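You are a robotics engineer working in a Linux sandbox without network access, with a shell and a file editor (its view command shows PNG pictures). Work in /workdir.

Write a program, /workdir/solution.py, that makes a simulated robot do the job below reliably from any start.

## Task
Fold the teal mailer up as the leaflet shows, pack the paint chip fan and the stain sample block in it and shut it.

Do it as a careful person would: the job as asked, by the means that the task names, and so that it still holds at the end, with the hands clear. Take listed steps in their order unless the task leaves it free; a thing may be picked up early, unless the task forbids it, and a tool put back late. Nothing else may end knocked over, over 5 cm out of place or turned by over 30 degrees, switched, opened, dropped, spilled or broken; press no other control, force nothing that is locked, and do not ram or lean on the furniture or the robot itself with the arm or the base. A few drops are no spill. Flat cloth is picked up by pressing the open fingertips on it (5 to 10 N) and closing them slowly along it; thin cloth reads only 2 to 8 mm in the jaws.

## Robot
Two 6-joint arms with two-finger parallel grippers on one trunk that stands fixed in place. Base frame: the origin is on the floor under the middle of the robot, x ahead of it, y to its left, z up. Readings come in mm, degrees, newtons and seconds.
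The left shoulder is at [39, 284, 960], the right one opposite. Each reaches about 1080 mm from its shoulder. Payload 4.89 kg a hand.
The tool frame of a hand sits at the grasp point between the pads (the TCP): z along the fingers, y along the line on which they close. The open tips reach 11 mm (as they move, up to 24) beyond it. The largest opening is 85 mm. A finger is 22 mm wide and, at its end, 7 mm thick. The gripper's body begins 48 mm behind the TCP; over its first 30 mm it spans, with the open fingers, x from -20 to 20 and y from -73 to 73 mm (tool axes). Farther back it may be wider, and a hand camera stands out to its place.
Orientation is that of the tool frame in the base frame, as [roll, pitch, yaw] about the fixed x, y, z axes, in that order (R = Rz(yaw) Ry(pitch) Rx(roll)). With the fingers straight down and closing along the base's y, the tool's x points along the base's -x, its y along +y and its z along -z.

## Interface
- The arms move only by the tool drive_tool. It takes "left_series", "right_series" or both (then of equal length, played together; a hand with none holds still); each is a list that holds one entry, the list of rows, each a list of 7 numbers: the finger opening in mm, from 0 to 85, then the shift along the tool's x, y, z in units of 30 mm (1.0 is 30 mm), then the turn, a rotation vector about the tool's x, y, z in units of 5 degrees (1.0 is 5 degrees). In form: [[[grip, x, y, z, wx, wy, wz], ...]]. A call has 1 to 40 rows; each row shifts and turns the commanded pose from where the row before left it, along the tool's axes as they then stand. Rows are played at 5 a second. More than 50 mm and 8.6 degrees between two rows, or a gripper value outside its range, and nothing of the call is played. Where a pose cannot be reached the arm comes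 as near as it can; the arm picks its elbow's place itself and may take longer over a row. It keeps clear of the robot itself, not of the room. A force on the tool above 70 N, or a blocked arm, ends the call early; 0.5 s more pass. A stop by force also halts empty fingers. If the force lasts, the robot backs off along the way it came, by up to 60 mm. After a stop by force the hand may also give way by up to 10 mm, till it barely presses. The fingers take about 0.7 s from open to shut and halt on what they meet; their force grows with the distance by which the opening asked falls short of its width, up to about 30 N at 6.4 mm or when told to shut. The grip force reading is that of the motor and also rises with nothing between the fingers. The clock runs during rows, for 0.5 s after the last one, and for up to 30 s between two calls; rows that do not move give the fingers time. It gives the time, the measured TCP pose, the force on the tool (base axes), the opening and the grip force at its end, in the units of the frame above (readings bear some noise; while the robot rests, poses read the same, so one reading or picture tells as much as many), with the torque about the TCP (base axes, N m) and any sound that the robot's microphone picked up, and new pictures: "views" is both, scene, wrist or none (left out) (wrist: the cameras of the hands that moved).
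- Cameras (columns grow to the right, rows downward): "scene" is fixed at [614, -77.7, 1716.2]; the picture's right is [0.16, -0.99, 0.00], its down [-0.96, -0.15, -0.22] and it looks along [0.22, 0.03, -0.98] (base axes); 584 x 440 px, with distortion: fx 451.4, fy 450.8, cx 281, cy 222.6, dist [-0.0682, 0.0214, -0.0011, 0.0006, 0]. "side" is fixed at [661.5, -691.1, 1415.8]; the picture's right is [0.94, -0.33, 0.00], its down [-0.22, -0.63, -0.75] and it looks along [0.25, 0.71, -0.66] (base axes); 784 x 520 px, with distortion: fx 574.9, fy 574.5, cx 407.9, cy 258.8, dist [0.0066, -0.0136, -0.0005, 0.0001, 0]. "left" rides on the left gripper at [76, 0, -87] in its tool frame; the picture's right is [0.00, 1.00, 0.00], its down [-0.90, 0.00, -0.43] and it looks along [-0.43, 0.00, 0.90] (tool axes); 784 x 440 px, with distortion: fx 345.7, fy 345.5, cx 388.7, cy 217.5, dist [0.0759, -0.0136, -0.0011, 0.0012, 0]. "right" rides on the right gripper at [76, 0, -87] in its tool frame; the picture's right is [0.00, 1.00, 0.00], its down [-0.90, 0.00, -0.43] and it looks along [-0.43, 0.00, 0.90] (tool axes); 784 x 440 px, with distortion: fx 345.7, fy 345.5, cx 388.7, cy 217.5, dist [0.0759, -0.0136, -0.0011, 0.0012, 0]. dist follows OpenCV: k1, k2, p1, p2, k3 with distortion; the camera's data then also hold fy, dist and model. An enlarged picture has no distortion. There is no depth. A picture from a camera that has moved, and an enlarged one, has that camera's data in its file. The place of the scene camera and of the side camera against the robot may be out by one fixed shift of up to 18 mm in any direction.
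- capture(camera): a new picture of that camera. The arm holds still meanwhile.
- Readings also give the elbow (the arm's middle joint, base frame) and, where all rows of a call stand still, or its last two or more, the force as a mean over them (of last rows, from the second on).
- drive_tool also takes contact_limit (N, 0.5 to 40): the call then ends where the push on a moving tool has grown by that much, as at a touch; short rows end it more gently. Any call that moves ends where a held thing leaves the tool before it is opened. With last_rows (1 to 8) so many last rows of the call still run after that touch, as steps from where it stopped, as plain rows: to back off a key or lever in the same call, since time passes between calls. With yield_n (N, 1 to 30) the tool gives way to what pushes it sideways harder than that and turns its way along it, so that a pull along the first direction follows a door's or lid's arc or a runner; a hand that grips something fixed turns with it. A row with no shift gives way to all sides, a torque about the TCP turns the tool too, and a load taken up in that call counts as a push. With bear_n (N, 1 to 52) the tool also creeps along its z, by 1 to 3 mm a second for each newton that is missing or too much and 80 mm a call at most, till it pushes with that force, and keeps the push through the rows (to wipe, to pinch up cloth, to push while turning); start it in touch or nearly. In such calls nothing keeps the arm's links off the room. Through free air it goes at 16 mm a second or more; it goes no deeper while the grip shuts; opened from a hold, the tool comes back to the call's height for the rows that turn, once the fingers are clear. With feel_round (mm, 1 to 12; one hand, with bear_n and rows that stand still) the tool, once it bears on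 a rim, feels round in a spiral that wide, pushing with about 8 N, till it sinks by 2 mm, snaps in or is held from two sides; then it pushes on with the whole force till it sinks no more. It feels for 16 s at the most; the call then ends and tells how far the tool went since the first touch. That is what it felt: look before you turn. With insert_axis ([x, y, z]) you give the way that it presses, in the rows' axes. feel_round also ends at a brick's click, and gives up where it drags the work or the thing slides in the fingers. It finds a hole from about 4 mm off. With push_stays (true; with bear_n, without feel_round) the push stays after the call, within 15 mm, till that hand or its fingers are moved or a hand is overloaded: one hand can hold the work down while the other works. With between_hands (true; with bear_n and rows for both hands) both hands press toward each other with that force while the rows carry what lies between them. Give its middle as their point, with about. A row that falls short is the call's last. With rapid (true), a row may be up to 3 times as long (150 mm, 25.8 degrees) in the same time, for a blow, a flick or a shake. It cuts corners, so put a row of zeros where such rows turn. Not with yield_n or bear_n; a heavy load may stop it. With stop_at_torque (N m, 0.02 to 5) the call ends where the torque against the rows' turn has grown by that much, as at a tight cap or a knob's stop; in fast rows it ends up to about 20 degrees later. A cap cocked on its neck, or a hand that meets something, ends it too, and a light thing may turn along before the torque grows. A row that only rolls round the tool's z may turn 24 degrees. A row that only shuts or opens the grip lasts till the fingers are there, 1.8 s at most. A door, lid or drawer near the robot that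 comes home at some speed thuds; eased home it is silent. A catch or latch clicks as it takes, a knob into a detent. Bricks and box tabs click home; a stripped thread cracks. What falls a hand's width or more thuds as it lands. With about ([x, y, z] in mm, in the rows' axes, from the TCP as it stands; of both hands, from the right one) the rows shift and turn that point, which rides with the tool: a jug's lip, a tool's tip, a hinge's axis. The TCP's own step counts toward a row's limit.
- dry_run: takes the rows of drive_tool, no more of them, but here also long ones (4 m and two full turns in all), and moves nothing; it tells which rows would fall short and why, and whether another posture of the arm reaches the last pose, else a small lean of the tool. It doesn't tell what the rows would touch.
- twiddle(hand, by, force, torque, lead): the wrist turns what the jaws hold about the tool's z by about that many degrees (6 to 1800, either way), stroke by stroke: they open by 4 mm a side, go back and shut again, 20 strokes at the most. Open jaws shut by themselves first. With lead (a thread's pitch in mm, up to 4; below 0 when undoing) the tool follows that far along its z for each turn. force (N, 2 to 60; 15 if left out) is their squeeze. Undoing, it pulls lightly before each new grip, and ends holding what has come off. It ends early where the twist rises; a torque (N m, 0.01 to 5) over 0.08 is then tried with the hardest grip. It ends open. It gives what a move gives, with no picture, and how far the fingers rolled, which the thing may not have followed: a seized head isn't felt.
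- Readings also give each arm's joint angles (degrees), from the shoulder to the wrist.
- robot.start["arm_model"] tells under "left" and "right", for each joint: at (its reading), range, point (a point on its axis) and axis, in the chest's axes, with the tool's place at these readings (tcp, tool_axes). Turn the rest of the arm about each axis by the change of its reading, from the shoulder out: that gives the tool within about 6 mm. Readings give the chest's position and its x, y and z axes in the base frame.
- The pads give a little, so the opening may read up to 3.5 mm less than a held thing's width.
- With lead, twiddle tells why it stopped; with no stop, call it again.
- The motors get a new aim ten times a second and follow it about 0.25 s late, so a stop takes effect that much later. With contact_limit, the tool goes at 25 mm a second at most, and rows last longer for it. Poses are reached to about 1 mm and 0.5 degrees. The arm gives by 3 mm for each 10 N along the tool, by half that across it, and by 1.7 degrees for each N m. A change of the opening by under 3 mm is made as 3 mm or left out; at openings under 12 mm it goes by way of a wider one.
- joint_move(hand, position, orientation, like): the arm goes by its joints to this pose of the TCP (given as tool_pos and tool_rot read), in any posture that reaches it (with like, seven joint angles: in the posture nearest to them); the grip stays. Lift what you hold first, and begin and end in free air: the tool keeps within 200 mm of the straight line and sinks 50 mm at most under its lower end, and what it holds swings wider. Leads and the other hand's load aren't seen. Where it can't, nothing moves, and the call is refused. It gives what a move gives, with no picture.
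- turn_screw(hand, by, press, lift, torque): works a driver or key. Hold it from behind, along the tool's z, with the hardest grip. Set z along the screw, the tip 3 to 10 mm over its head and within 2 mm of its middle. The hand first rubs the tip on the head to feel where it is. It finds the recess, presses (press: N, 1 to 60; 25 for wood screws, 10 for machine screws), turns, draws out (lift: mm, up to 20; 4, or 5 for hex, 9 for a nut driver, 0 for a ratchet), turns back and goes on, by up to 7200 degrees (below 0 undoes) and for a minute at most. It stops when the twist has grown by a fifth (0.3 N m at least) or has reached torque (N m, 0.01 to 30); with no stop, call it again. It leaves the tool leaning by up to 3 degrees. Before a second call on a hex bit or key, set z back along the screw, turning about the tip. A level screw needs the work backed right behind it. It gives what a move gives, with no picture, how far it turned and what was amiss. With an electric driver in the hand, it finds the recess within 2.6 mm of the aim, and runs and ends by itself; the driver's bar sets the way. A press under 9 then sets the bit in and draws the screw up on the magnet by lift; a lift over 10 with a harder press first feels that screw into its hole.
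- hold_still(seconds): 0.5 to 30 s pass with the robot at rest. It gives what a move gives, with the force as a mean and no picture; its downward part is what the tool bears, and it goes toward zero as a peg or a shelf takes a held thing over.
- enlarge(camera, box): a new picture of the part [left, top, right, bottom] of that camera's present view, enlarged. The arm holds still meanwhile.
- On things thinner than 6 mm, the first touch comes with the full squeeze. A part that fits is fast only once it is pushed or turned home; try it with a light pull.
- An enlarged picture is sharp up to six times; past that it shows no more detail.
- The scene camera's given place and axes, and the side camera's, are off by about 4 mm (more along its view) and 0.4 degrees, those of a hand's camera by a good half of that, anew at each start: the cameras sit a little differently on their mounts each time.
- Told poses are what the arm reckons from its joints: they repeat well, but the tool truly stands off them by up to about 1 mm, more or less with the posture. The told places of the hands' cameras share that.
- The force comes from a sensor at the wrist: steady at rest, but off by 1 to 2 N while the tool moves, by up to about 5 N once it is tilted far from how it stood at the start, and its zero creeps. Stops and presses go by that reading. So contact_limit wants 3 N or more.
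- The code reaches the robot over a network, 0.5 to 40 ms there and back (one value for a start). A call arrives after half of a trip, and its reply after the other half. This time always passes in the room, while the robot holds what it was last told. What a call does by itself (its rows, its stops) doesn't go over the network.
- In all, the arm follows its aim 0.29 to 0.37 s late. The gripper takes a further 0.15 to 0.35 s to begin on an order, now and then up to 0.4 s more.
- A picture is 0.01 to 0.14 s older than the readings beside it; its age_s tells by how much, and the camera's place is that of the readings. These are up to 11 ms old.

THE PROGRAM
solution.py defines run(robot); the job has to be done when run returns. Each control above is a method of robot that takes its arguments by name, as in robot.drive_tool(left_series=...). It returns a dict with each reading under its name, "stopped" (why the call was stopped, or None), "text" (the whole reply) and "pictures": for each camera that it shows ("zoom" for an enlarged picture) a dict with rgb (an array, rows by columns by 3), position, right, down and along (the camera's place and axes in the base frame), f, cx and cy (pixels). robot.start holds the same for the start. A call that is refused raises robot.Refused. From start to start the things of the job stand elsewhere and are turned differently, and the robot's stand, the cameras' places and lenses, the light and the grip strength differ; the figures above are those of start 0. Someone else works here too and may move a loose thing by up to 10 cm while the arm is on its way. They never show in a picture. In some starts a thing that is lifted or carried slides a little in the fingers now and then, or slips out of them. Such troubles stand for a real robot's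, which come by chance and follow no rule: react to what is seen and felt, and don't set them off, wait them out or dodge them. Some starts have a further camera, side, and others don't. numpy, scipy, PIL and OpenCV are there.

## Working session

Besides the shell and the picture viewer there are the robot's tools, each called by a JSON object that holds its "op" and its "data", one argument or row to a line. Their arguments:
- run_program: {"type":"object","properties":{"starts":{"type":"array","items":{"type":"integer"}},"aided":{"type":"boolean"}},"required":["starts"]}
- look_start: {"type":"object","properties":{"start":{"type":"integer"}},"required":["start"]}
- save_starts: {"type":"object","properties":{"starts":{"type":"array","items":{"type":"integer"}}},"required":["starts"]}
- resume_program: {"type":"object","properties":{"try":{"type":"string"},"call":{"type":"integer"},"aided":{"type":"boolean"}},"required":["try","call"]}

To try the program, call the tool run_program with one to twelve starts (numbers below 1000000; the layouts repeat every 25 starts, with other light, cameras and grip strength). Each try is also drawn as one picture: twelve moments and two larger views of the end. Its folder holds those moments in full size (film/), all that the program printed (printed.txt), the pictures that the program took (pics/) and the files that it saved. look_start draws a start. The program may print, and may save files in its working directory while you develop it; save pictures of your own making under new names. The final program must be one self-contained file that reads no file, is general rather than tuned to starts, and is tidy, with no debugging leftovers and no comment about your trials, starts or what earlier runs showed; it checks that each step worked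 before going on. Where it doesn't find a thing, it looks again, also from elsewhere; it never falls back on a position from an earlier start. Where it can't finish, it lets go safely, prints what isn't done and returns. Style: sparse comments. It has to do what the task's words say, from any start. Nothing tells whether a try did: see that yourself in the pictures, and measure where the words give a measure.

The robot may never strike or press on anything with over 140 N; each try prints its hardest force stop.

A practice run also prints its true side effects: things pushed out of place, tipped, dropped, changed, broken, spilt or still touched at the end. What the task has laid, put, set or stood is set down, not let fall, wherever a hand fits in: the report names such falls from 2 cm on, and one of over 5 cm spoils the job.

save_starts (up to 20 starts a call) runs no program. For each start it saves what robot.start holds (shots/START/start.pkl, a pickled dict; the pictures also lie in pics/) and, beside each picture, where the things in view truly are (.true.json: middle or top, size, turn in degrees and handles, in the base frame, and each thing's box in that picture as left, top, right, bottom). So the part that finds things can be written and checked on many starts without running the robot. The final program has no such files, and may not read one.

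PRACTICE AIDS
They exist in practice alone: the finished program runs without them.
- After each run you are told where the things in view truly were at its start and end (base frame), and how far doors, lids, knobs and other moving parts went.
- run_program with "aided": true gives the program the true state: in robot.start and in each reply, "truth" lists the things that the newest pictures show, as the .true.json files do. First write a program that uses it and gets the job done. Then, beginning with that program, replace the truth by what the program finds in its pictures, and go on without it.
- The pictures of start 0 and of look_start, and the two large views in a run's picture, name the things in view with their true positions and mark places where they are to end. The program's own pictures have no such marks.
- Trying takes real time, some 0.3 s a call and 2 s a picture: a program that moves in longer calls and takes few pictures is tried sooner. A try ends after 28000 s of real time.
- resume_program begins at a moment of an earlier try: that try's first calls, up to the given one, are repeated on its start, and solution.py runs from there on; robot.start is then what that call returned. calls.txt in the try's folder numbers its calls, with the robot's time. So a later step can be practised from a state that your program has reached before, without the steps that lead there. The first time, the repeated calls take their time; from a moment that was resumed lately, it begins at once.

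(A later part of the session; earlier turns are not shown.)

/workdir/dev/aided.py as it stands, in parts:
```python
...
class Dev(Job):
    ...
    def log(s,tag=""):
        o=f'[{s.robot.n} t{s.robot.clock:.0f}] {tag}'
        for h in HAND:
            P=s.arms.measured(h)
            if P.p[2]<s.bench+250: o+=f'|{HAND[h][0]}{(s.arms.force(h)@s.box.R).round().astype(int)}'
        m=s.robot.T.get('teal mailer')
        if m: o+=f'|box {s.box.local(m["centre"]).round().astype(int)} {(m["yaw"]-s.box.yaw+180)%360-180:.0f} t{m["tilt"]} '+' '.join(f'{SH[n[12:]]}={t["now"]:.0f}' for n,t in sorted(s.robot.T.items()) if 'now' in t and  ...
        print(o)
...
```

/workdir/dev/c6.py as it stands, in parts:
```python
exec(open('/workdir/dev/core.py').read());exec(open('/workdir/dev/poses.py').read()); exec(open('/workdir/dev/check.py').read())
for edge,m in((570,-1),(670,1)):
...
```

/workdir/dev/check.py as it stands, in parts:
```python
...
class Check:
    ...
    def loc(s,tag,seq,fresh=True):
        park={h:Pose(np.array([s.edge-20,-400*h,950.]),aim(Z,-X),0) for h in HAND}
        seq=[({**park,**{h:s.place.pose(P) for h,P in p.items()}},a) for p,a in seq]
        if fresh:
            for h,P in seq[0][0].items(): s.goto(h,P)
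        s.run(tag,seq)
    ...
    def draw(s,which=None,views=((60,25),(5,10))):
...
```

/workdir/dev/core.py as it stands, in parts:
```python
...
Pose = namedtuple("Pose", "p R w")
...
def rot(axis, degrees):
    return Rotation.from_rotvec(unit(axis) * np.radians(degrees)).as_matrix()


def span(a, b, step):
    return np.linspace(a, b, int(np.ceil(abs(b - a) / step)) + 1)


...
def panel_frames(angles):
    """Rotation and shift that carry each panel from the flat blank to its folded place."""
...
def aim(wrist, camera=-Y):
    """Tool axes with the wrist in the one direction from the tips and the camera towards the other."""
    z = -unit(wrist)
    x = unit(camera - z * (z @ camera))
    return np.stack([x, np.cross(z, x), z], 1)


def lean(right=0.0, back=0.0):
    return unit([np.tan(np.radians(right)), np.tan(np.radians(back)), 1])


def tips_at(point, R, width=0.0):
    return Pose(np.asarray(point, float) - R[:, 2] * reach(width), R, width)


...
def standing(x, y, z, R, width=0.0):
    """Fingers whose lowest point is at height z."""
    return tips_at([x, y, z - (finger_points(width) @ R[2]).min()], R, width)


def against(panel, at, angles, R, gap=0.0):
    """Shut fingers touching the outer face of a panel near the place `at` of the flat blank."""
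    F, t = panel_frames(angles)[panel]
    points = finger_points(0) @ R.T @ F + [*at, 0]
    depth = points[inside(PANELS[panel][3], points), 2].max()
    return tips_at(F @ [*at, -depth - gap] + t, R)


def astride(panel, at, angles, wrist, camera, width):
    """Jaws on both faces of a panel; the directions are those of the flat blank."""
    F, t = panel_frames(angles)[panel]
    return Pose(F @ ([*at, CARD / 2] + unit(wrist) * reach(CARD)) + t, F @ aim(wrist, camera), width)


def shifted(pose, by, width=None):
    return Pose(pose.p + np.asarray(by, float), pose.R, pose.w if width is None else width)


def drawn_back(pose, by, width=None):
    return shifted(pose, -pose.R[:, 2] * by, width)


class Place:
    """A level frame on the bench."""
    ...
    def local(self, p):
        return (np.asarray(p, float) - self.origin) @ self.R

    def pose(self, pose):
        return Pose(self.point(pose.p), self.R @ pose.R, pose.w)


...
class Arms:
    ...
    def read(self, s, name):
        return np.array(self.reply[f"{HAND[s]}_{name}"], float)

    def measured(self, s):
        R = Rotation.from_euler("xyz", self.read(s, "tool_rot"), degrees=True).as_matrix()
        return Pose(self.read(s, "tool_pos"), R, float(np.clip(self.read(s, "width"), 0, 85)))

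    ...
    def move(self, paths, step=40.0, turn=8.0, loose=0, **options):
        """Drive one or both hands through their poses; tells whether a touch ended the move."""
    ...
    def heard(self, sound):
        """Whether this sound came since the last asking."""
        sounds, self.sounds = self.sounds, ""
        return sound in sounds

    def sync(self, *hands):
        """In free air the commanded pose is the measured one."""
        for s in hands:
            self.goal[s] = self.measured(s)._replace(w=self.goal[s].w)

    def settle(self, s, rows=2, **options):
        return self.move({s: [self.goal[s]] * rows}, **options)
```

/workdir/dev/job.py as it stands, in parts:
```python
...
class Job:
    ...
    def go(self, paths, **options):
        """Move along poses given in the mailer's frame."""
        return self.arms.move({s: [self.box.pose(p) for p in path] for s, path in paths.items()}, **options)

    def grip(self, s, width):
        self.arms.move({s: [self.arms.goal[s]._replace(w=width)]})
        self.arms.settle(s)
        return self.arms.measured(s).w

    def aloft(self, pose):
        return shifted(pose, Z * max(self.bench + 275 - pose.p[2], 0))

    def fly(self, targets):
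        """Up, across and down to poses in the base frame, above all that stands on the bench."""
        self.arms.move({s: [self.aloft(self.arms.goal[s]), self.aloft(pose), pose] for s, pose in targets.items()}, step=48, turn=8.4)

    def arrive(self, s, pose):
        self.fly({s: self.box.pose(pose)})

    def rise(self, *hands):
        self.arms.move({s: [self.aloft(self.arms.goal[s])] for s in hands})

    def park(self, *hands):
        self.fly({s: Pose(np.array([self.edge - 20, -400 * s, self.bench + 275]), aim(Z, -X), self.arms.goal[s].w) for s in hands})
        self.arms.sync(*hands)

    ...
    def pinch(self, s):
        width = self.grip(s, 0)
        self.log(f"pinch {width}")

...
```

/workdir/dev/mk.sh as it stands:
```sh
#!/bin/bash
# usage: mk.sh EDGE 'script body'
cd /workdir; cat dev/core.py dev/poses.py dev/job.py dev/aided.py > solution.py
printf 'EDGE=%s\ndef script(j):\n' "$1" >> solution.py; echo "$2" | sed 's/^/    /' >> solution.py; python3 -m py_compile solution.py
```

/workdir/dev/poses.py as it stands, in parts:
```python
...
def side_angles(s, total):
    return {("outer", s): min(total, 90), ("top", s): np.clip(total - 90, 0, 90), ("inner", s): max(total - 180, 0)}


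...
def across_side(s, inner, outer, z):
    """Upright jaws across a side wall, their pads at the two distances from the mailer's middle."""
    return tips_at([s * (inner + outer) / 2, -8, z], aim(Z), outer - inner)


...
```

```bash
cd /workdir; cat runs/025_start23/printed.txt | cut -c1-220; ls shots/23/pics; python3 -c "
import json
for t in json.load(open('shots/23/pics/'+[f for f in __import__('os').listdir('shots/23/pics') if 'scene.true' in f][0])): print(t)
" | cut -c1-420
```

```text
[6 t75] front 50|r[-2 -2 -5]|l[-3  0 40]|box [0 1 1] 0 t0 B=64 F=48 lW=8 L=-21
[7 t78] front 134|r[-2 -4  1]|l[-3  0 40]|box [1 1 1] 0 t0 B=64 F=130 lW=8 L=-21
[11 t92] rest|box [-1  2  1] 0 t0 B=64 F=65 lW=8 L=-21
[15 t99] pinch 2.8|r[-1  0  0]|box [0 1 2] 1 t1 B=62 F=77 lW=8 L=-21
[20 t112] turned|box [-1  4  1] 0 t0 lW=8
[29 t129] front ear 30|r[ 0 -4 -2]|l[ 0 -2 38]|box [0 0 1] 1 t0 B=60 F=74 L=-20 rFE=35
[30 t132] front ear 140|r[ 0 -2 -2]|l[-1 -2 38]|box [0 0 1] 1 t0 B=60 F=64 L=-20 rFE=129
[31 t135] rest|r[-1 -2 -2]|l[-1 -2 38]|box [0 0 1] 1 t0 B=60 F=63 L=-20 rFE=64
[34 t142] back ear 30|r[ 0 -1 -2]|l[-1 -2 38]|box [0 0 1] 1 t0 B=75 F=63 L=-20 rBE=36 rFE=64
[35 t144] back ear 140|r[ 1 -3 -2]|l[ 0 -2 38]|box [0 0 1] 1 t0 B=67 F=63 L=-20 rBE=127 rFE=64
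[36 t147] rest|r[-1 -3 -2]|l[-1 -2 38]|box [0 0 1] 1 t0 B=63 F=63 L=-20 rBE=64 rFE=64
[38 t155] side 30|r[ 1 -2 -2]|l[-1 -2 39]|box [0 0 1] 1 t0 B=63 F=63 L=-20 rBE=64 rFE=64 rO=29
[39 t158] side 60|r[ 2 -3 -3]|l[-1 -2 38]|box [0 0 1] 1 t0 B=58 F=60 L=-20 rBE=69 rFE=70 rO=58
[40 t160] side 92|r[ 2 -3 -2]|l[ 0 -2 38]|box [0 1 1] 1 t0 B=56 F=58 L=-20 rBE=88 rFE=88 rO=88
[42 t166] rest|l[-1 -2 38]|box [0 1 1] 1 t0 B=56 F=58 lW=8 L=-20 rBE=64 rFE=64 rO=41
[47 t178] pinch 3.2|l[0 0 2]|box [ 0 -1  2] 1 t0 B=62 F=58 lW=8 L=-20 rBE=64
[49 t186] raised|r[2 0 3]|l[-2  1  2]|box [-1  0  1] 1 t0 B=62 F=58 lW=8 L=-20 rBE=83 rFE=83 rI=9 rO=78 rT=9
[50 t188] upright|r[ 4 -2  5]|l[-2  4  4]|box [-1  2  1] 1 t0 B=90 lW=8 rBE=89 rFE=88 rI=6 rO=83 rT=6
[51 t191] roll (52, -2, 75)|r[ 3 -1  2]|l[-4  2  4]|box [-4  0  1] -0 t0 B=90 F=85 lW=8 rBE=90 rFE=90 rI=11 rO=90 rT=69
[52 t193] roll (46, -20, 46)|r[0 1 2]|l[-2  1  4]|box [-3 -1  1] -0 t0 B=90 F=83 lW=8 rBE=90 rFE=90 rI=30 rO=90 rT=88
[53 t195] roll (62, -10, 30)|r[ 1 -2  3]|l[-4  1  4]|box [-3  1  1] 1 t0 B=90 F=83 lW=8 rBE=90 rFE=90 rI=59 rO=90 rT=90
[55 t199] squeezed 9.2|r[ 2 -6 12]|l[-2  3  3]|box [-2  2  1] 1 t0 B=91 F=81 lW=8 rBE=90 rFE=90 rI=110 rO=90 rT=70
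[59 t203] squeezed 9.2|r[ 0 -1  0]|l[-2  1  4]|box [-2  0  2] -0 t0 B=90 F=81 lW=8 rBE=90 rFE=90 rI=110 rO=90 rT=71
[63 t209] squeezed 9.2|r[1 0 0]|l[-1  1  4]|box [-2  0  2] -0 t0 B=90 F=81 lW=8 rBE=90 rFE=90 rI=109 rO=90 rT=71
[67 t214] squeezed 9.2|r[1 0 0]|l[-3  1  4]|box [-3  0  2] -0 t0 B=90 F=81 lW=8 rBE=90 rFE=90 rI=109 rO=90 rT=71
[71 t220] squeezed 9.2|r[1 0 0]|l[-2  2  4]|box [-2  0  2] -0 t0 B=90 F=81 lW=8 rBE=90 rFE=90 rI=109 rO=90 rT=71
[75 t225] squeezed 9.2|r[1 0 1]|l[-2  0  5]|box [-2 -1  2] -0 t0 B=90 F=81 lW=8 rBE=90 rFE=90 rI=109 rO=90 rT=71
[80 t232] clicked|r[1 0 0]|l[0 1 4]|box [-2  0  2] -0 t0 B=90 lW=8 rBE=90 rFE=90 rI=107 rO=90 rT=72
[82 t235] pressed 67.8|r[1 0 2]|l[-1  1 -1]|box [-2  0  2] -0 t0 B=90 lW=8 rBE=90 rFE=90 rI=105 rO=90 rT=74
[83 t237] off|l[ 0  1 -2]|box [-2  0  2] -0 t0 B=90 F=81 lW=8 L=-20 rBE=90
[88 t246] side done|box [-2  0  1] -0 t0 lW=8 rBE=90 rFE=90 rI=106 rO=90 rT=74
[97 t262] front ear 30|r[ 1 -2 39]|l[-1 -1 -1]|box [0 0 1] -0 t0 B=89 F=81 lFE=33 rBE=90 rFE=90 rI=106 rO=90 rT=74
[98 t267] front ear 172|r[ 1 -1 39]|l[-1  1 -1]|box [0 0 1] -0 t0 B=88 F=81 lFE=163 L=-20 rBE=90 rFE=90 rI=106 rO=90 rT=74
[99 t270] rest|r[ 1 -1 38]|l[ 0  1 -2]|box [0 0 1] -0 t0 B=88 F=81 lFE=86 L=-20 rBE=90 rFE=90 rI=106 rO=90 rT=74
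[102 t276] back ear 30|r[ 1 -2 39]|l[ 0  2 -2]|box [0 0 1] -0 t0 B=88 F=81 lBE=28 lW=8 rBE=90 rFE=90 rI=106 rO=90 rT=74
[103 t280] back ear 172|r[ 0 -2 38]|l[ 0  0 -2]|box [0 0 1] -0 t0 B=87 F=81 lBE=170 lFE=86 lW=8 rBE=90 rFE=90 rI=106 rO=90 rT=74
[104 t283] rest|r[ 1 -1 38]|l[ 0  0 -2]|box [0 0 1] -0 t0 B=87 F=81 lBE=87 lW=8 rBE=89 rFE=90 rI=106 rO=90 rT=74
[106 t291] side 30|r[ 1 -1 38]|l[ 2  0 -4]|box [0 0 1] -0 t0 B=86 F=81 lBE=87 lFE=86 lO=30 rBE=89 rFE=90 rI=106 rO=90 rT=74
[107 t294] side 60|r[ 1 -1 38]|l[ 0  1 -4]|box [0 0 1] -0 t0 B=86 F=81 lBE=87 lFE=86 lO=58 rBE=89 rFE=90 rI=106 rO=90 rT=74
[108 t297] side 92|r[ 1 -1 39]|l[-2  0 -2]|box [0 0 1] -0 t0 B=86 F=81 lBE=89 lFE=89 lO=89 rBE=89 rFE=90 rI=106 rO=90 rT=74
[110 t303] rest|r[ 1 -1 39]|box [0 0 1] -0 t0 B=85 F=81 lBE=87 lFE=86 lO=40 L=-20 rBE=89 rFE=90 rI=106 rO=90 rT=74
[115 t312] pinch 9.2|r[0 0 0]|box [-1  0  2] -0 t0 B=85 F=81 lBE=87 lFE=86 L=-20 rBE=90 rFE=90 rI=106 rO=90 rT=74
[117 t321] raised|r[0 1 0]|l[1 0 0]|box [-1  0  2] -0 t0 B=85 F=81 lFE=87 lI=7 lO=81 lT=8 rBE=90 rFE=90 rI=107 rO=90 rT=73
[118 t324] upright|r[1 2 0]|l[ 1 -2  3]|box [0 3 2] -1 t0 F=84 lBE=88 lFE=88 lI=6 lO=83 lT=7 rBE=90 rFE=90 rI=107 rO=90 rT=73
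[119 t327] roll (52, -2, 75)|r[2 2 0]|l[-1 -2 -1]|box [0 1 2] -0 t0 F=86 lBE=91 lFE=91 lI=10 lO=90 lT=69 rBE=90 rFE=90 rI=107 rO=90 rT=73
[121 t330] roll (46, -20, 46)|r[0 0 0]|l[1 2 2]|box [0 1 2] -0 t0 F=86 lBE=90 lFE=90 lI=20 lO=90 lT=96 rBE=90 rFE=90 rI=107 rO=90 rT=73
[123 t333] roll (62, -10, 30)|r[0 0 1]|l[1 0 0]|box [0 3 2] -1 t0 F=85 lBE=90 lFE=90 lI=49 lO=90 lT=96 rBE=90 rFE=90 rI=107 rO=90 rT=73
[125 t336] squeezed 17.6|r[-1  3  0]|l[ 4 -4 11]|box [0 4 1] -1 t0 F=85 lBE=89 lFE=89 lI=86 lO=89 lT=82 rBE=90 rFE=90 rI=107 rO=90 rT=73
[129 t342] squeezed 9.6|r[1 2 0]|l[-2 -1  2]|box [1 3 2] -1 t0 F=85 lBE=90 lFE=90 lI=110 lO=90 lT=70 rBE=90 rFE=90 rI=107 rO=90 rT=73
[133 t347] squeezed 9.6|r[1 1 0]|l[-1  0  0]|box [0 2 2] -1 t0 F=85 lBE=90 lFE=90 lI=102 lO=90 lT=79 rBE=90 rFE=90 rI=107 rO=90 rT=73
  ['heard: click']
[137 t352] squeezed 9.6|r[1 1 1]|l[-1 -1  0]|box [0 2 2] -0 t0 F=85 lBE=90 lFE=90 lI=100 lO=90 lT=80 rBE=90 rFE=90 rI=107 rO=90 rT=73
[140 t356] clicked|r[0 0 0]|l[1 1 0]|box [0 2 2] -1 t0 F=86 lBE=89 lFE=89 lI=99 lW=8 lO=90 lT=80 rBE=90 rFE=90 rI=108 rO=90 rT=73
[142 t359] pressed 66.0|r[0 0 0]|l[1 1 1]|box [0 2 2] -1 t0 F=86 lBE=89 lFE=89 lI=89 lW=8 lO=90 lT=91 rBE=90 rFE=90 rI=108 rO=90 rT=73
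[143 t361] off|r[-1  0  0]|box [0 2 2] -1 t0 B=86 F=86 lI=89 lT=91 L=-20 rBE=90 rFE=90 rI=108 rO=90 rT=73
[147 t367] side done|box [0 2 1] -1 t0 lBE=89 lFE=89 lI=89 lW=8 lO=90 lT=91 rBE=90 rFE=90 rI=106 rO=90 rT=73
000_left.json
000_left.png
000_left.true.json
000_right.json
000_right.png
000_right.true.json
000_scene.json
000_scene.png
000_scene.true.json
000_side.json
000_side.png
000_side.true.json
time_s
things
```

View /workdir/runs/025_start23/film.png

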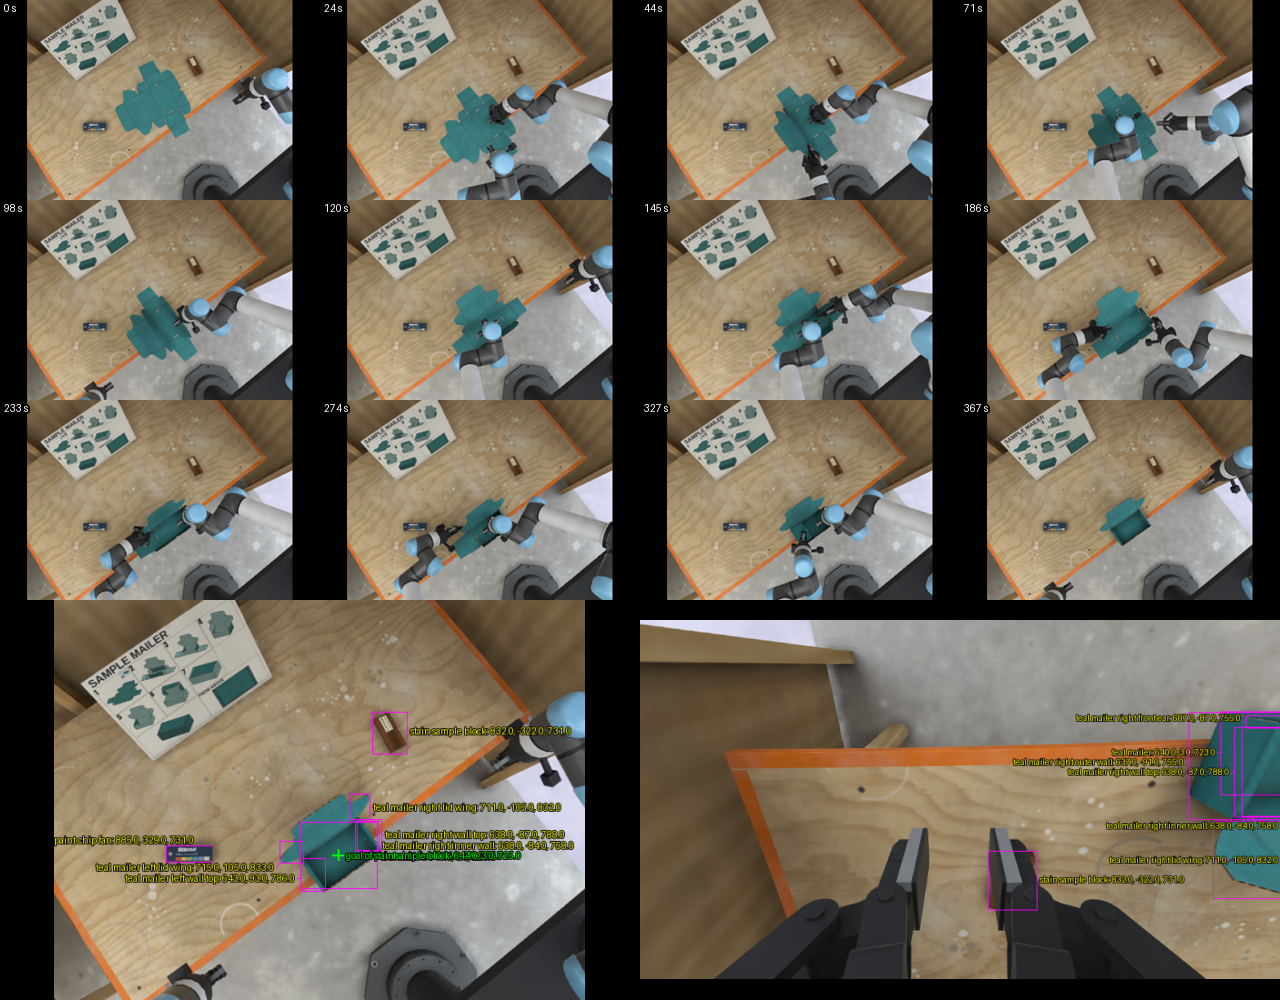

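```bash
cd /workdir; python3 -c "
import json
for t in json.load(open('shots/23/pics/000_scene.true.json'))['things']: print(t)
" | cut -c1-380
```

```text
{'name': 'teal mailer', 'centre': [791.0, -69.0, 723.0], 'size': [186.0, 103.0, 3.0], 'yaw': -9.0, 'tilt': 0, 'foot_top_z': [722.0, 725.0], 'box': [265, 175, 336, 257]}
{'name': 'paint chip fan', 'centre': [885.0, 329.0, 731.0], 'size': [125.0, 42.0, 18.0], 'yaw': -126.0, 'tilt': 0, 'foot_top_z': [722.0, 739.0], 'box': [123, 270, 175, 288]}
{'name': 'teal mailer inside', 'top': [792.0, -65.0, 725.0], 'size': [142.0, 76.0], 'yaw': -9.0}
{'name': 'stain sample block', 'centre': [832.0, -322.0, 731.0], 'size': [110.0, 50.0, 18.0], 'yaw': -10.0, 'tilt': 0, 'foot_top_z': [722.0, 740.0], 'box': [350, 123, 388, 169]}
{'name': 'teal mailer left front ear', 'centre': [667.0, -131.0, 723.0], 'handles': [[651.0, -125.0, 723.0]], 'moves': 'turns', 'axis': [0.16, 0.99, 0.0], 'pivot': [689.0, -137.0, 723.0], 'now': -0.0, 'shut_open': [90.0, 0.0], 'box': [337, 227, 360, 253]}
{'name': 'teal mailer front wall', 'centre': [778.0, -151.0, 723.0], 'moves': 'turns', 'axis': [-0.99, 0.16, 0.0], 'pivot': [783.0, -120.0, 723.0], 'now': 0.0, 'shut_open': [90.0, 0.0], 'box': [302, 165, 357, 238]}
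{'name': 'teal mailer left inner wall', 'centre': [600.0, -38.0, 723.0], 'handles': [[577.0, -34.0, 723.0]], 'moves': 'turns', 'axis': [0.16, 0.99, 0.0], 'pivot': [630.0, -43.0, 723.0], 'now': -0.0, 'shut_open': [90.0, 0.0], 'box': [314, 264, 358, 303]}
{'name': 'teal mailer left wall top', 'centre': [633.0, -43.0, 723.0], 'moves': 'turns', 'axis': [0.16, 0.99, 0.0], 'pivot': [637.0, -44.0, 723.0], 'now': -0.0, 'shut_open': [90.0, 0.0], 'box': [312, 262, 348, 282]}
{'name': 'teal mailer left outer wall', 'centre': [668.0, -49.0, 723.0], 'moves': 'turns', 'axis': [0.16, 0.99, 0.0], 'pivot': [699.0, -54.0, 723.0], 'now': -0.0, 'shut_open': [90.0, 0.0], 'box': [299, 239, 349, 281]}
{'name': 'teal mailer right front ear', 'centre': [889.0, -168.0, 723.0], 'handles': [[906.0, -166.0, 723.0]], 'moves': 'turns', 'axis': [-0.16, -0.99, 0.0], 'pivot': [866.0, -166.0, 723.0], 'now': -0.0, 'shut_open': [90.0, 0.0], 'box': [296, 152, 323, 176]}
```

```bash
cd /workdir
cat >> dev/poses.py <<'E'


def lid_angles(lid, tuck=0.0, **more):
    return {"back": 90, "lid": lid, "tuck": tuck, **more}


def on_tuck(s, x, lid, tuck, width):
    return astride("tuck", (x, 243), lid_angles(lid, tuck), Y, X * s, width)


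def at_wing(s, bend, gap=0.0):
    side = rot(Z, -s * np.interp(bend, [0, 90, 170], [0, 25, 55])) @ X * s
    R = aim(Z * np.cos(np.radians(55)) + side * np.sin(np.radians(55)), Z)
    return against(("wing", s), (s * 119, 170), {**lid_angles(0), ("wing", s): bend}, R, gap)


def on_wall_top(s):
    return standing(s * 96, 0, 66, aim(lean(s * 32, 0), X * s))


def over_ridge(s, lid, tuck, behind, ahead):
    """Open jaws with one tip on the lid and one on the tuck flap, that far from their crease."""
    frames = panel_frames(lid_angles(lid, tuck))
    a = frames["lid"][0] @ [s * 25, 213.7 - behind, 0] + frames["lid"][1]
    b = frames["tuck"][0] @ [s * 25, 213.7 + ahead, 0] + frames["tuck"][1]
    return tips_at((a + b) / 2, aim(np.cross(X, a - b), X * s), np.linalg.norm(a - b))


def on_lid(s, lid, width, tilt=0.0):
    """The rear finger of upright jaws on the lid, near its front crease."""
    F, t = panel_frames(lid_angles(lid))["lid"]
    R = aim(lean(0, tilt), X * s)
    ahead = R[:, 1] * -np.sign(R[1, 1])
    return tips_at(F @ [s * 25, 186, 0] + t + ahead * width / 2, R, width)
E
cat > dev/c9.py <<'E'
exec(open('/workdir/dev/core.py').read());exec(open('/workdir/dev/poses.py').read()); exec(open('/workdir/dev/check.py').read())
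T={'front':88,**side_angles(1,270),**side_angles(-1,270),**{(w+'_ear',s):90 for w in('front','back') for s in(1,-1)}}
W={('wing',1):86,('wing',-1):86}
for edge in(570,670):
    c=Check(Place([edge+62,0,722],-90),edge);print(edge)
    c.loc('tuckin',[({-1:Pose(on_tuck(-1,20,-20,0,70).p,on_tuck(-1,20,0,0,70).R,70)},{**T,**lid_angles(-20)})])
    for s in(1,-1):
        c.loc(f'wing{s}',[({-s:on_tuck(-s,s*20,0,0,2.8),s:at_wing(s,b)},{**T,**lid_angles(0),('wing',s):b}) for b in span(-12,172,12)])
    for s in(1,-1):
        c.loc(f'tuck{s}',[({s:on_tuck(s,-s*20,-50*f,115*f,2.8),-s:on_wall_top(-s)},{**T,**W,**lid_angles(-50*f,115*f)}) for f in span(0,1,.1)])
        c.loc(f'lid{s}',[({s:on_lid(s,l,80,-0),-s:on_wall_top(-s)},{**T,**W,**lid_angles(l,60)}) for l in span(-25,35,10)])
        c.loc(f'ridge{s}',[({s:over_ridge(s,l,t,28,34),-s:on_wall_top(-s)},{**T,**W,**lid_angles(l,t)}) for l,t in((30,62),(36,80),(42,100),(48,114),(58,114),(66,110))])
        c.loc(f'press{s}',[({s:on_lid(s,l,70),-s:on_wall_top(-s)},{**T,**W,**lid_angles(l,t)}) for l,t in((66,104),(75,98),(90,90))])
c.draw(['wing1','tuck1','lid1','ridge1'],views=((70,20),(5,15)))
E
python3 dev/c9.py
```

```text
570
tuckin[1]: 
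wing1[17]: R j6 7@16, R tip/wing+ -0@0, L tip/tuck -0@0, hands 20@16
wing-1[17]: R tip/tuck -0@0, L j6 7@16, L tip/wing- -0@0, hands 20@16
tuck1[11]: R tip/tuck -0@9
lid1[7]: R tip/lid -5@1, R tip/tuck -3@0, R knuckle/tuck 0@0, R body/tuck -11@0, L tip/wing- 0@5
ridge1[6]: R tip/tuck 1@0, R tip/lid 0@3, L tip/wing- 0@0, R tip/front 4@5
press1[3]: R tip/lid -0@2, L tip/lid 3@1, L tip/wing- 3@0
tuck-1[11]: L tip/tuck -0@9
lid-1[7]: L tip/lid -5@1, L tip/tuck -3@0, L knuckle/tuck 0@0, L body/tuck -11@0, R tip/wing+ 0@5
ridge-1[6]: R tip/wing+ 1@0, L tip/lid 0@5, L tip/tuck 1@0, L tip/front 4@5
press-1[3]: R tip/lid 3@1, R tip/wing+ 3@0, L tip/lid -0@2
670
tuckin[1]: L j3 0@0
wing1[17]: R tip/wing+ -0@0, L tip/tuck -0@0, hands 20@16
wing-1[17]: R tip/tuck -0@0, L tip/wing- -0@0, hands 20@16
tuck1[11]: R tip/tuck -0@9
lid1[7]: R tip/lid -5@1, R tip/tuck -3@0, R knuckle/tuck 0@0, R body/tuck -11@0, L tip/wing- 0@5
ridge1[6]: R tip/tuck 1@0, R tip/lid 0@3, L tip/wing- 0@0, R tip/front 4@5
press1[3]: R tip/lid -0@2, L tip/lid 3@1, L tip/wing- 3@0
tuck-1[11]: L tip/tuck -0@9
lid-1[7]: L tip/lid -5@1, L tip/tuck -3@0, L knuckle/tuck 0@0, L body/tuck -11@0, R tip/wing+ 0@5
ridge-1[6]: R tip/wing+ 1@0, L tip/lid 0@5, L tip/tuck 1@0, L tip/front 4@5
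press-1[3]: R tip/lid 3@1, R tip/wing+ 3@0, L tip/lid -0@2
```

```bash
cd /workdir; python3 - <<'E'
s=open('dev/poses.py').read()
s=s.replace('''    return standing(s * 96, 0, 66, aim(lean(s * 32, 0), X * s))''','''    return tips_at([s * 98.5, -22, 65], aim(lean(s * 17, -6), X * s))''')
s=s.replace('''def on_lid(s, lid, width, tilt=0.0):''','''def on_lid(s, lid, width):''').replace('''    R = aim(lean(0, tilt), X * s)
    ahead = R[:, 1] * -np.sign(R[1, 1])
    return tips_at(F @ [s * 25, 186, 0] + t + ahead * width / 2, R, width)''','''    behind = np.interp(lid, [-10, 30], [12, 28])
    clear = 12 * np.sin(np.radians(max(-lid, 0)))
    return tips_at(F @ [s * 25, 213.7 - behind, 0] + t + Y * (clear - width / 2), aim(Z, X * s), width)''')
open('dev/poses.py','w').write(s)
E
sed -i 's/edge+62/edge+56/; s/on_lid(s,l,80,-0)/on_lid(s,l,80)/' dev/c9.py; python3 dev/c9.py | grep -v "^wing\|^tuck[1-]"
cat >> dev/job.py <<'E'

    def squeeze_side(self, s):
        self.arrive(s, across_side(s, 60, 104, 80))
        self.go({s: [across_side(s, 60, 104, 24)]}, step=15)
        for _ in range(5):
            self.go({s: [across_side(s, 83, 95.5, 24)._replace(w=0)]}, step=4, loose=3)
            self.arms.settle(s, 3, loose=3)
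            self.log(f"squeezed {self.arms.measured(s).w}")
            if self.arms.heard("click"):
                break
            self.go({s: [across_side(s, 64, 95.5, 24)]}, step=6, loose=3)
            self.arms.settle(s, 2, loose=3)
        self.go({s: [across_side(s, 76, 104, 24)]})
        self.arms.settle(s)
        self.go({s: [across_side(s, 76, 104, 90), across_side(s, 89, 89, 85), across_side(s, 89, 89, 72)]}, step=20)
        self.arms.settle(s)
        self.go({s: [across_side(s, 89, 89, 58)]}, step=2, contact_limit=12)
        self.log(f"pressed {self.box.local(self.arms.measured(s).p)[2] - 24.1:.1f}")
        self.rise(s)

    def slide_tray(self, s, target):
        grasp = across_side(s, 85.3, 94.8, 27)._replace(w=0)
        self.arms.move({s: [target.pose(grasp)]}, step=12, turn=4)
        self.box = target
        self.grip(s, 28)
        self.rise(s)

    def pack(self, s, item, width, floor):
        R = aim(Z, X * (1 if item.R[0, 0] < 0 else -1))
        grasp = item.pose(tips_at([0, 0, 7], R, width))
        self.fly({s: shifted(grasp, Z * 50, 85)})
        self.arms.move({s: [shifted(grasp, Z * 0, width + 24)]}, step=12)
        self.pinch(s)
        place = tips_at([0, 3, floor + 7], aim(Z, X * s), width)._replace(w=0)
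        self.arrive(s, shifted(place, Z * 70))
        low = max(23 - floor - 7, -4)
        self.go({s: [shifted(place, Z * (low + 14))]}, step=12)
        self.arms.settle(s)
        touched = self.go({s: [shifted(place, Z * low)]}, step=2, contact_limit=4)
        self.log(f"placed {touched} {self.box.local(self.arms.measured(s).p)}")
        self.grip(s, width + 5)
        self.rise(s)
        self.park(s)

    def take_tuck(self, s, x, lid):
        upright = on_tuck(s, x, 0, 0, 70)
        grasp = upright._replace(p=on_tuck(s, x, lid, 0, 70).p * [1, 0, 0] + upright.p * [0, 0, 1] + Y * (51.4 - 129 * np.sin(np.radians(lid))) - Z * 129 * (1 - np.cos(np.radians(lid))))
        self.arrive(s, shifted(grasp, Z * 45))
        self.go({s: [grasp, upright]}, step=15)
        self.pinch(s)

    def fold_wing(self, s, most=172):
        start = at_wing(s, -12, 14)
        self.arrive(s, drawn_back(start, 65))
        self.go({s: [start]}, step=25)
        for a, b in ((-12, 40), (40, most)):
            self.go({s: [at_wing(s, bend) for bend in span(a, b, 10)]}, step=9)
            self.log(f"wing {b}")
        self.go({s: [at_wing(s, bend) for bend in span(most - 15, 60, 20)] + [drawn_back(at_wing(s, 60), 70)]}, step=14)
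        self.log("rest")
        self.park(s)

    def fold_tuck(self, s, x):
        self.go({s: [on_tuck(s, x, -50 * f, 115 * f, 0) for f in span(0, 1, 0.08)]}, step=10, turn=6)
        self.log("tuck")
        self.go({s: [on_tuck(s, x, lid, 65 - lid, 0) for lid in span(-50, 5, 8)]}, step=10, turn=6)
        self.grip(s, 36)
        self.go({s: [drawn_back(on_tuck(s, x, 5, 60, 36), 70)]}, step=20)
        self.log("rest")
        self.rise(s)

    def shut_lid(self, s):
        self.arrive(s, shifted(on_lid(s, -28, 84), Z * 60))
        self.go({s: [on_lid(s, lid, 84) for lid in span(-28, 30, 8)]}, step=10)
        self.log("lid 30")
        for lid, tuck in ((36, 60), (40, 80), (44, 100), (48, 114), (58, 114), (66, 110)):
            self.go({s: [over_ridge(s, lid, tuck, 28, 34)]}, step=5, turn=4, loose=3)
            self.log(f"ridge {lid} {tuck}")
        self.go({s: [on_lid(s, lid, 70) for lid in span(68, 84, 4)]}, step=5, turn=5, loose=3)
        self.log("lid 84")
        self.arms.settle(s)
        self.go({s: [on_lid(s, 96, 70)]}, step=2, contact_limit=8)
        self.log("pressed")
        self.rise(s)
        self.log("off")
E
cat >> dev/aided.py <<'E'
def item(j,n):
    j.robot.capture(camera='scene'); t=j.robot.T[n]; return Place([*t['centre'][:2],j.bench],t['yaw'])
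E
dev/mk.sh 620 "j.watch='LTW'
j.take_side(-1); j.squeeze_side(1); j.park(1); j.slide_tray(-1,Place([676,0,j.bench],-90)); j.park(-1); j.robot.capture(camera='scene'); j.look(); j.log('slid')
j.pack(-1,item(j,'paint chip fan'),42,2.8); j.pack(1,item(j,'stain sample block'),50,20.8); j.robot.capture(camera='scene'); j.look(); j.log('packed'); j.snap('a')
j.take_tuck(-1,20,-20); j.fold_wing(1); j.grip(-1,50); j.rise(-1); j.park(-1); j.look()
j.take_tuck(1,-20,-15); j.fold_wing(-1); j.look()
j.hold_down(-1,on_wall_top(-1),16); j.log('held'); j.fold_tuck(1,-20); j.look(); j.shut_lid(1); j.let_up(-1); j.park(1,-1); j.robot.hold_still(seconds=5); j.robot.capture(camera='scene'); j.log('end'); j.snap('b')"
```

```text
570
tuckin[1]: 
lid1[7]: R tip/lid -0@2, R tip/tuck -0@2, R body/tuck 3@0, L tip/outer- 0@0, L tip/top- 0@0, L tip/inner- 2@0, L tip/wing- 1@6
ridge1[6]: R tip/tuck 1@0, R tip/lid 0@3, L tip/wing- 1@1, L tip/outer- 0@0, L tip/top- 0@0, L tip/inner- 2@0, R tip/front 4@5
press1[3]: R tip/lid -0@2, L tip/wing- 3@0, L tip/outer- 0@0, L tip/top- 0@0, L tip/inner- 2@0
lid-1[7]: R tip/outer+ 0@0, R tip/top+ 0@0, R tip/inner+ 2@0, L tip/lid -0@2, L tip/tuck -0@2, L body/tuck 3@0, R tip/wing+ 1@6
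ridge-1[6]: R tip/wing+ 1@1, R tip/outer+ 0@0, R tip/top+ 0@0, R tip/inner+ 2@0, L tip/lid 0@5, L tip/tuck 1@0, L tip/front 4@5
press-1[3]: R tip/wing+ 3@0, R tip/outer+ 0@0, R tip/top+ 0@0, R tip/inner+ 2@0, L tip/lid -0@2
670
tuckin[1]: L j3 5@0
lid1[7]: R tip/lid -0@2, R tip/tuck -0@2, R body/tuck 3@0, L tip/outer- 0@0, L tip/top- 0@0, L tip/inner- 2@0, L tip/wing- 1@6
ridge1[6]: R tip/tuck 1@0, R tip/lid 0@3, L tip/wing- 1@1, L tip/outer- 0@0, L tip/top- 0@0, L tip/inner- 2@0, R tip/front 4@5
press1[3]: R tip/lid -0@2, L tip/wing- 3@0, L tip/outer- 0@0, L tip/top- 0@0, L tip/inner- 2@0
lid-1[7]: R tip/outer+ 0@0, R tip/top+ 0@0, R tip/inner+ 2@0, L tip/lid -0@2, L tip/tuck -0@2, L body/tuck 3@0, R tip/wing+ 1@6
ridge-1[6]: R tip/wing+ 1@1, R tip/outer+ 0@0, R tip/top+ 0@0, R tip/inner+ 2@0, L tip/lid 0@5, L tip/tuck 1@0, L tip/front 4@5
press-1[3]: R tip/wing+ 3@0, R tip/outer+ 0@0, R tip/top+ 0@0, R tip/inner+ 2@0, L tip/lid -0@2
```

{"op": "resume_program", "data": {
  "try": "025_start23",
  "call": 171,
  "aided": true
}}

```text
start 23: the program ran to its end; ended at 460 s after 58 calls; force stops 0; side effects: stain sample block was let fall 3 cm into its place; picture: runs/026_start23/film.png
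truly, at the start (base frame, mm): teal mailer middle [791.0, -69.0, 723.0], turned -9.0 degrees; paint chip fan middle [885.0, 329.0, 731.0], turned -126.0 degrees; teal mailer inside top [792.0, -65.0, 725.0], turned -9.0 degrees; stain sample block middle [832.0, -322.0, 731.0], turned -10.0 degrees; teal mailer left front ear middle [667.0, -131.0, 723.0], turned to -0.0 degrees (shut 90.0, open 0.0); teal mailer front wall middle [778.0, -151.0, 723.0], turned to 0.0 degrees (shut 90.0, open 0.0); teal mailer left inner wall middle [600.0, -38.0, 723.0], turned to -0.0 degrees (shut 90.0, open 0.0); teal mailer left wall top middle [633.0, -43.0, 723.0], turned to -0.0 degrees (shut 90.0, open 0.0); teal mailer left outer wall middle [668.0, -49.0, 723.0], turned to -0.0 degrees (shut 90.0, open 0.0); teal mailer right front ear middle [889.0, -168.0, 723.0], turned to -0.0 degrees (shut 90.0, open 0.0)
truly, at the end (base frame, mm): teal mailer middle [681.0, -1.0, 723.0], turned -89.0 degrees; paint chip fan middle [683.0, 1.0, 734.0], turned 91.0 degrees; teal mailer inside top [685.0, -1.0, 725.0], turned -89.0 degrees; stain sample block middle [833.0, -321.0, 731.0], turned -8.0 degrees; teal mailer right lid wing middle [754.0, -104.0, 833.0], turned to -0.2 degrees (shut 90.0, open 0.0); teal mailer right wall top middle [683.0, -91.0, 787.0], turned to 86.6 degrees (shut 90.0, open 0.0); teal mailer right back ear middle [713.0, -90.0, 754.0], turned to 89.4 degrees (shut 90.0, open 0.0); teal mailer right outer wall middle [683.0, -95.0, 755.0], turned to 89.6 degrees (shut 90.0, open 0.0); teal mailer right inner wall middle [683.0, -87.0, 756.0], turned to 92.7 degrees (shut 90.0, open 0.0); teal mailer tuck flap middle [778.0, 1.0, 906.0], turned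 to 0.0 degrees (shut 90.0, open 0.0); teal mailer right front ear middle [654.0, -92.0, 754.0], turned to 89.4 degrees (shut 90.0, open 0.0); teal mailer lid middle [751.0, 1.0, 833.0], turned to -19.2 degrees (shut 90.0, open 0.0); teal mailer left lid wing middle [746.0, 105.0, 834.0], turned to 7.6 degrees (shut 90.0, open 0.0); teal mailer back wall middle [733.0, 0.0, 755.0], turned to 88.7 degrees (shut 90.0, open 0.0); teal mailer left wall top middle [679.0, 89.0, 787.0], turned to 88.8 degrees (shut 90.0, open 0.0); teal mailer left front ear middle [649.0, 88.0, 754.0], turned to 89.4 degrees (shut 90.0, open 0.0)
truly, parts that move: teal mailer left front ear turns from 90 (shut) to 0 (open) degrees: -0 at the start, -0 to 163.1 on the way, 89.4 at the end; teal mailer front wall turns from 90 (shut) to 0 (open) degrees: 0 at the start, 0 to 129.5 on the way, 89.1 at the end; teal mailer left inner wall turns from 90 (shut) to 0 (open) degrees: -0 at the start, -0 to 109.7 on the way, 90.5 at the end; teal mailer left wall top turns from 90 (shut) to 0 (open) degrees: -0 at the start, -0 to 95.9 on the way, 88.8 at the end; teal mailer left outer wall turns from 90 (shut) to 0 (open) degrees: -0 at the start, -1 to 90.4 on the way, 89.5 at the end; teal mailer right front ear turns from 90 (shut) to 0 (open) degrees: -0 at the start, -0 to 128.8 on the way, 89.4 at the end; teal mailer tuck flap turns from 90 (shut) to 0 (open) degrees: 0 at the start, 0 to 0 on the way, 0 at the end; teal mailer left lid wing turns from 90 (shut) to 0 (open) degrees: 7.6 at the start, 7.6 to 7.6 on the way, 7.6 at the end
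[4 t374] pinch 9.6|l[0 1 0]|box [-1  0  2] -0 t0 B=87 F=87 lBE=90 lFE=90 lI=90 lW=8 lO=90 lT=91 L=-20 rFE=90 rI=106 rT=73
[8 t382] squeezed 9.2|r[2 0 0]|l[-2  1  0]|box [-1  0  2] -0 t0 F=87 lBE=90 lFE=90 lI=90 lW=8 lO=90 lT=91 rBE=90 rFE=90 rI=106 rO=90 rT=74
[12 t387] squeezed 9.2|r[1 1 0]|l[-2  0  0]|box [-1  0  2] -0 t0 F=87 lBE=90 lFE=90 lI=90 lW=8 lO=90 lT=90 rBE=90 rFE=90 rI=105 rO=90 rT=75
[16 t392] squeezed 9.2|r[1 0 0]|l[-1  1  0]|box [-1  0  2] -0 t0 F=87 lBE=90 lFE=90 lI=90 lW=8 lO=90 lT=90 rBE=90 rFE=90 rI=105 rO=90 rT=75
[20 t397] squeezed 9.2|r[1 0 0]|l[ 0  1 -1]|box [0 0 2] -0 t0 F=87 lBE=90 lFE=90 lI=90 lW=8 lO=90 lT=90 rBE=90 rFE=90 rI=104 rO=90 rT=76
[24 t402] squeezed 9.2|r[1 0 0]|l[-1  0 -1]|box [-1  0  2] -0 t0 F=88 lBE=90 lFE=90 lI=90 lW=8 lO=90 lT=90 rBE=90 rFE=90 rI=103 rO=90 rT=77
  ['heard: click']
[31 t413] pressed 66.5|r[0 1 1]|l[1 1 0]|box [-1  0  2] -0 t0 lBE=90 lFE=90 lI=91 lW=8 lO=90 lT=90 rBE=89 rFE=89 rI=93 rW=-0 rO=90 rT=87
[39 t425] slid|box [0 0 1] 0 t0 lBE=89 lFE=89 lI=90 lW=8 lO=90 lT=89 rBE=89 rFE=89 rI=93 rW=-0 rO=90 rT=87
[44 t433] pinch 42.0|l[1 1 0]|box [0 0 1] 0 t0 B=89 lBE=89 lFE=89 lI=90 lW=8 lO=90 lT=89 L=-19 rFE=89 rW=-0 rT=87 T=0
[48 t443] placed False [ 0.1  5.1 45.2]|l[ 0  1 -1]|box [1 1 4] 0 t3 B=89 F=89 lBE=89 lFE=89 lI=90 lO=90 lT=89 L=-19 rBE=89 rI=93 rO=90 rT=87
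[57 t458] pinch 50.0|r[0 0 1]|box [2 6 1] 1 t0 B=89 F=89 lW=8 lT=89 L=-19 rBE=89 rFE=89 rI=93 rW=-0 rO=90 rT=87 T=0
TROUBLE stopped in row 4 (right hand): the held thing left the tool; the commanded pose is now the measured one
[58 t460] |r[ 0  0 -1]|box [2 6 1] 1 t0 B=89 lFE=89 lW=8 lT=89 L=-19 rBE=89 rFE=89 rI=93 rW=-0 rO=90 rT=87 T=0
```

```bash
cd /workdir; tail -14 runs/026_start23/calls.txt | cut -c1-330; ls runs/026_start23 runs/026_start23/film runs/026_start23/pics | head -40
```

```text
216 438.8 s drive_tool
217 440.2 s drive_tool
218 441.3 s drive_tool
219 443.3 s drive_tool
220 444.5 s drive_tool
221 445.5 s drive_tool
222 447.4 s drive_tool
223 450.6 s drive_tool
224 450.6 s capture
225 453.6 s drive_tool
226 455.2 s drive_tool
227 457.3 s drive_tool
228 458.3 s drive_tool
229 459.7 s drive_tool
runs/026_start23:
calls.txt
film
film.png
pics
printed.txt
solution.py

runs/026_start23/film:
00_51s.png
01_71s.png
02_98s.png
03_120s.png
04_145s.png
05_173s.png
06_221s.png
07_260s.png
08_307s.png
09_363s.png
10_425s.png
11_460s.png

runs/026_start23/pics:
252_scene.json
252_scene.png
253_scene.json
253_scene.png
267_scene.json
267_scene.png
```

View /workdir/runs/026_start23/film.png

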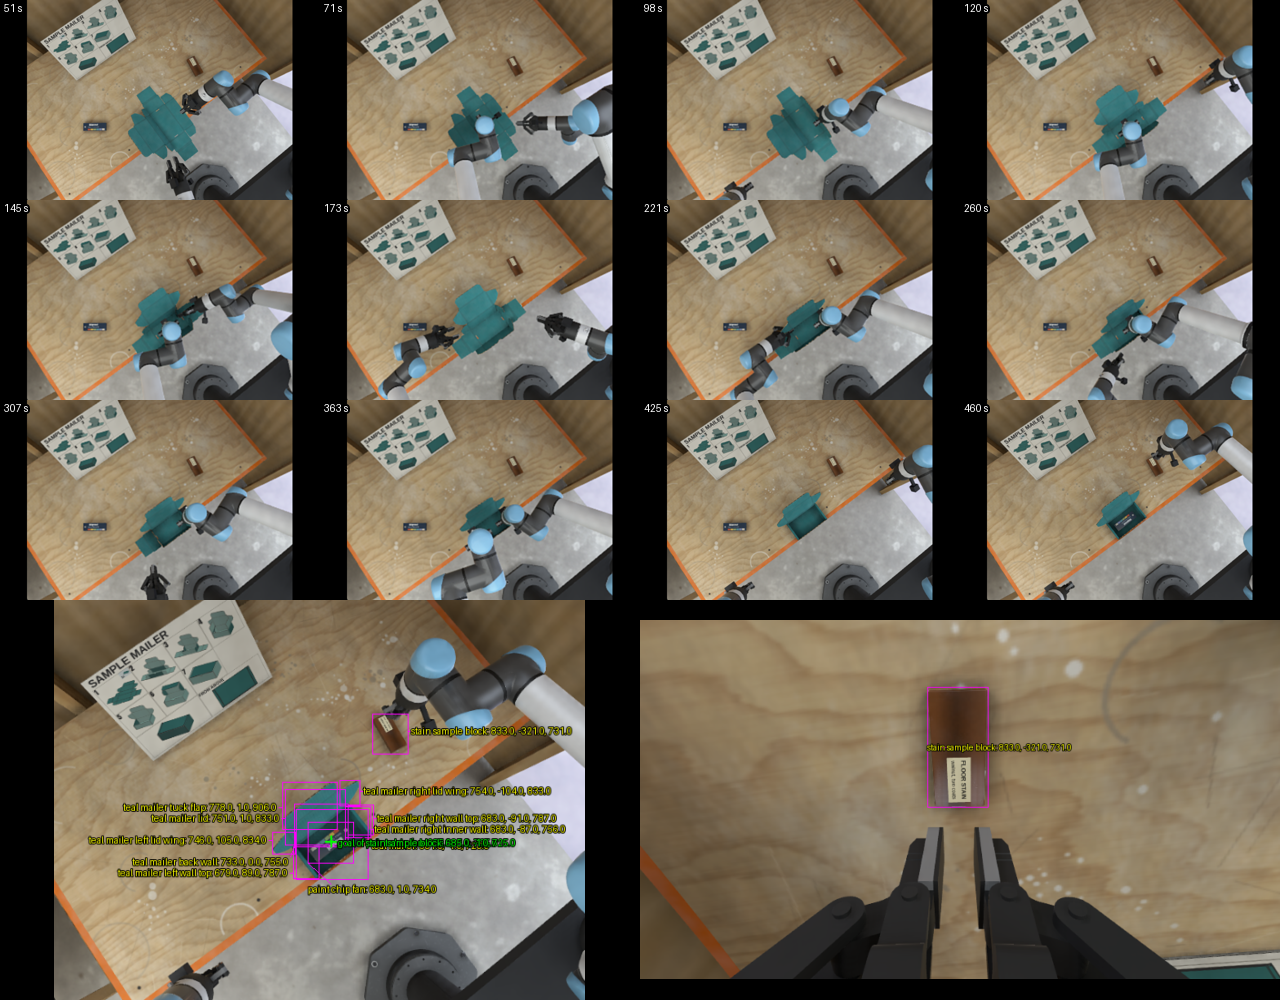

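```bash
cd /workdir; python3 - <<'E'
s=open('dev/job.py').read()
s=s.replace('''        self.arms.move({s: [self.aloft(self.arms.goal[s]), self.aloft(pose), pose] for s, pose in targets.items()}, step=48, turn=8.4)
''','''        self.arms.move({s: [self.aloft(self.arms.goal[s]), self.aloft(pose)] + [pose] * 4 for s, pose in targets.items()}, step=48, turn=8.4)
        self.arms.sync(*targets)
''')
s=s.replace('''self.arms.goal[s].w) for s in hands})
        self.arms.sync(*hands)''','''self.arms.goal[s].w) for s in hands})''')
s=s.replace('''        place = tips_at([0, 3, floor + 7], aim(Z, X * s), width)._replace(w=0)
        self.arrive(s, shifted(place, Z * 70))
        low = max(23 - floor - 7, -4)''','''        place = tips_at([0, 0, floor + 7], aim(Z, X * s), width)._replace(w=0)
        over = self.box.pose(shifted(place, Z * (76 - floor)))
        self.arms.move({s: [shifted(grasp, Z * 76, 0), over, over, over]}, step=20, turn=6)
        self.arms.sync(s)
        low = max(25 - floor - 7, -4)''')
open('dev/job.py','w').write(s)
E
dev/mk.sh 620 "j.watch='LTW'
for k in range(3):
    try: j.pack(1,item(j,'stain sample block'),50,20.8); break
    except Trouble as e: print(e); j.park(1)
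j.robot.capture(camera='scene'); j.look(); j.log('packed')
j.take_tuck(-1,20,-20); j.fold_wing(1); j.grip(-1,50); j.rise(-1); j.park(-1); j.look()
j.take_tuck(1,-20,-15); j.fold_wing(-1); j.look()
j.hold_down(-1,on_wall_top(-1),16); j.log('held'); j.fold_tuck(1,-20); j.look(); j.shut_lid(1); j.let_up(-1); j.park(1,-1); j.robot.hold_still(seconds=5); j.robot.capture(camera='scene'); j.log('end'); j.snap('b')"
```

```text
(no output)
```

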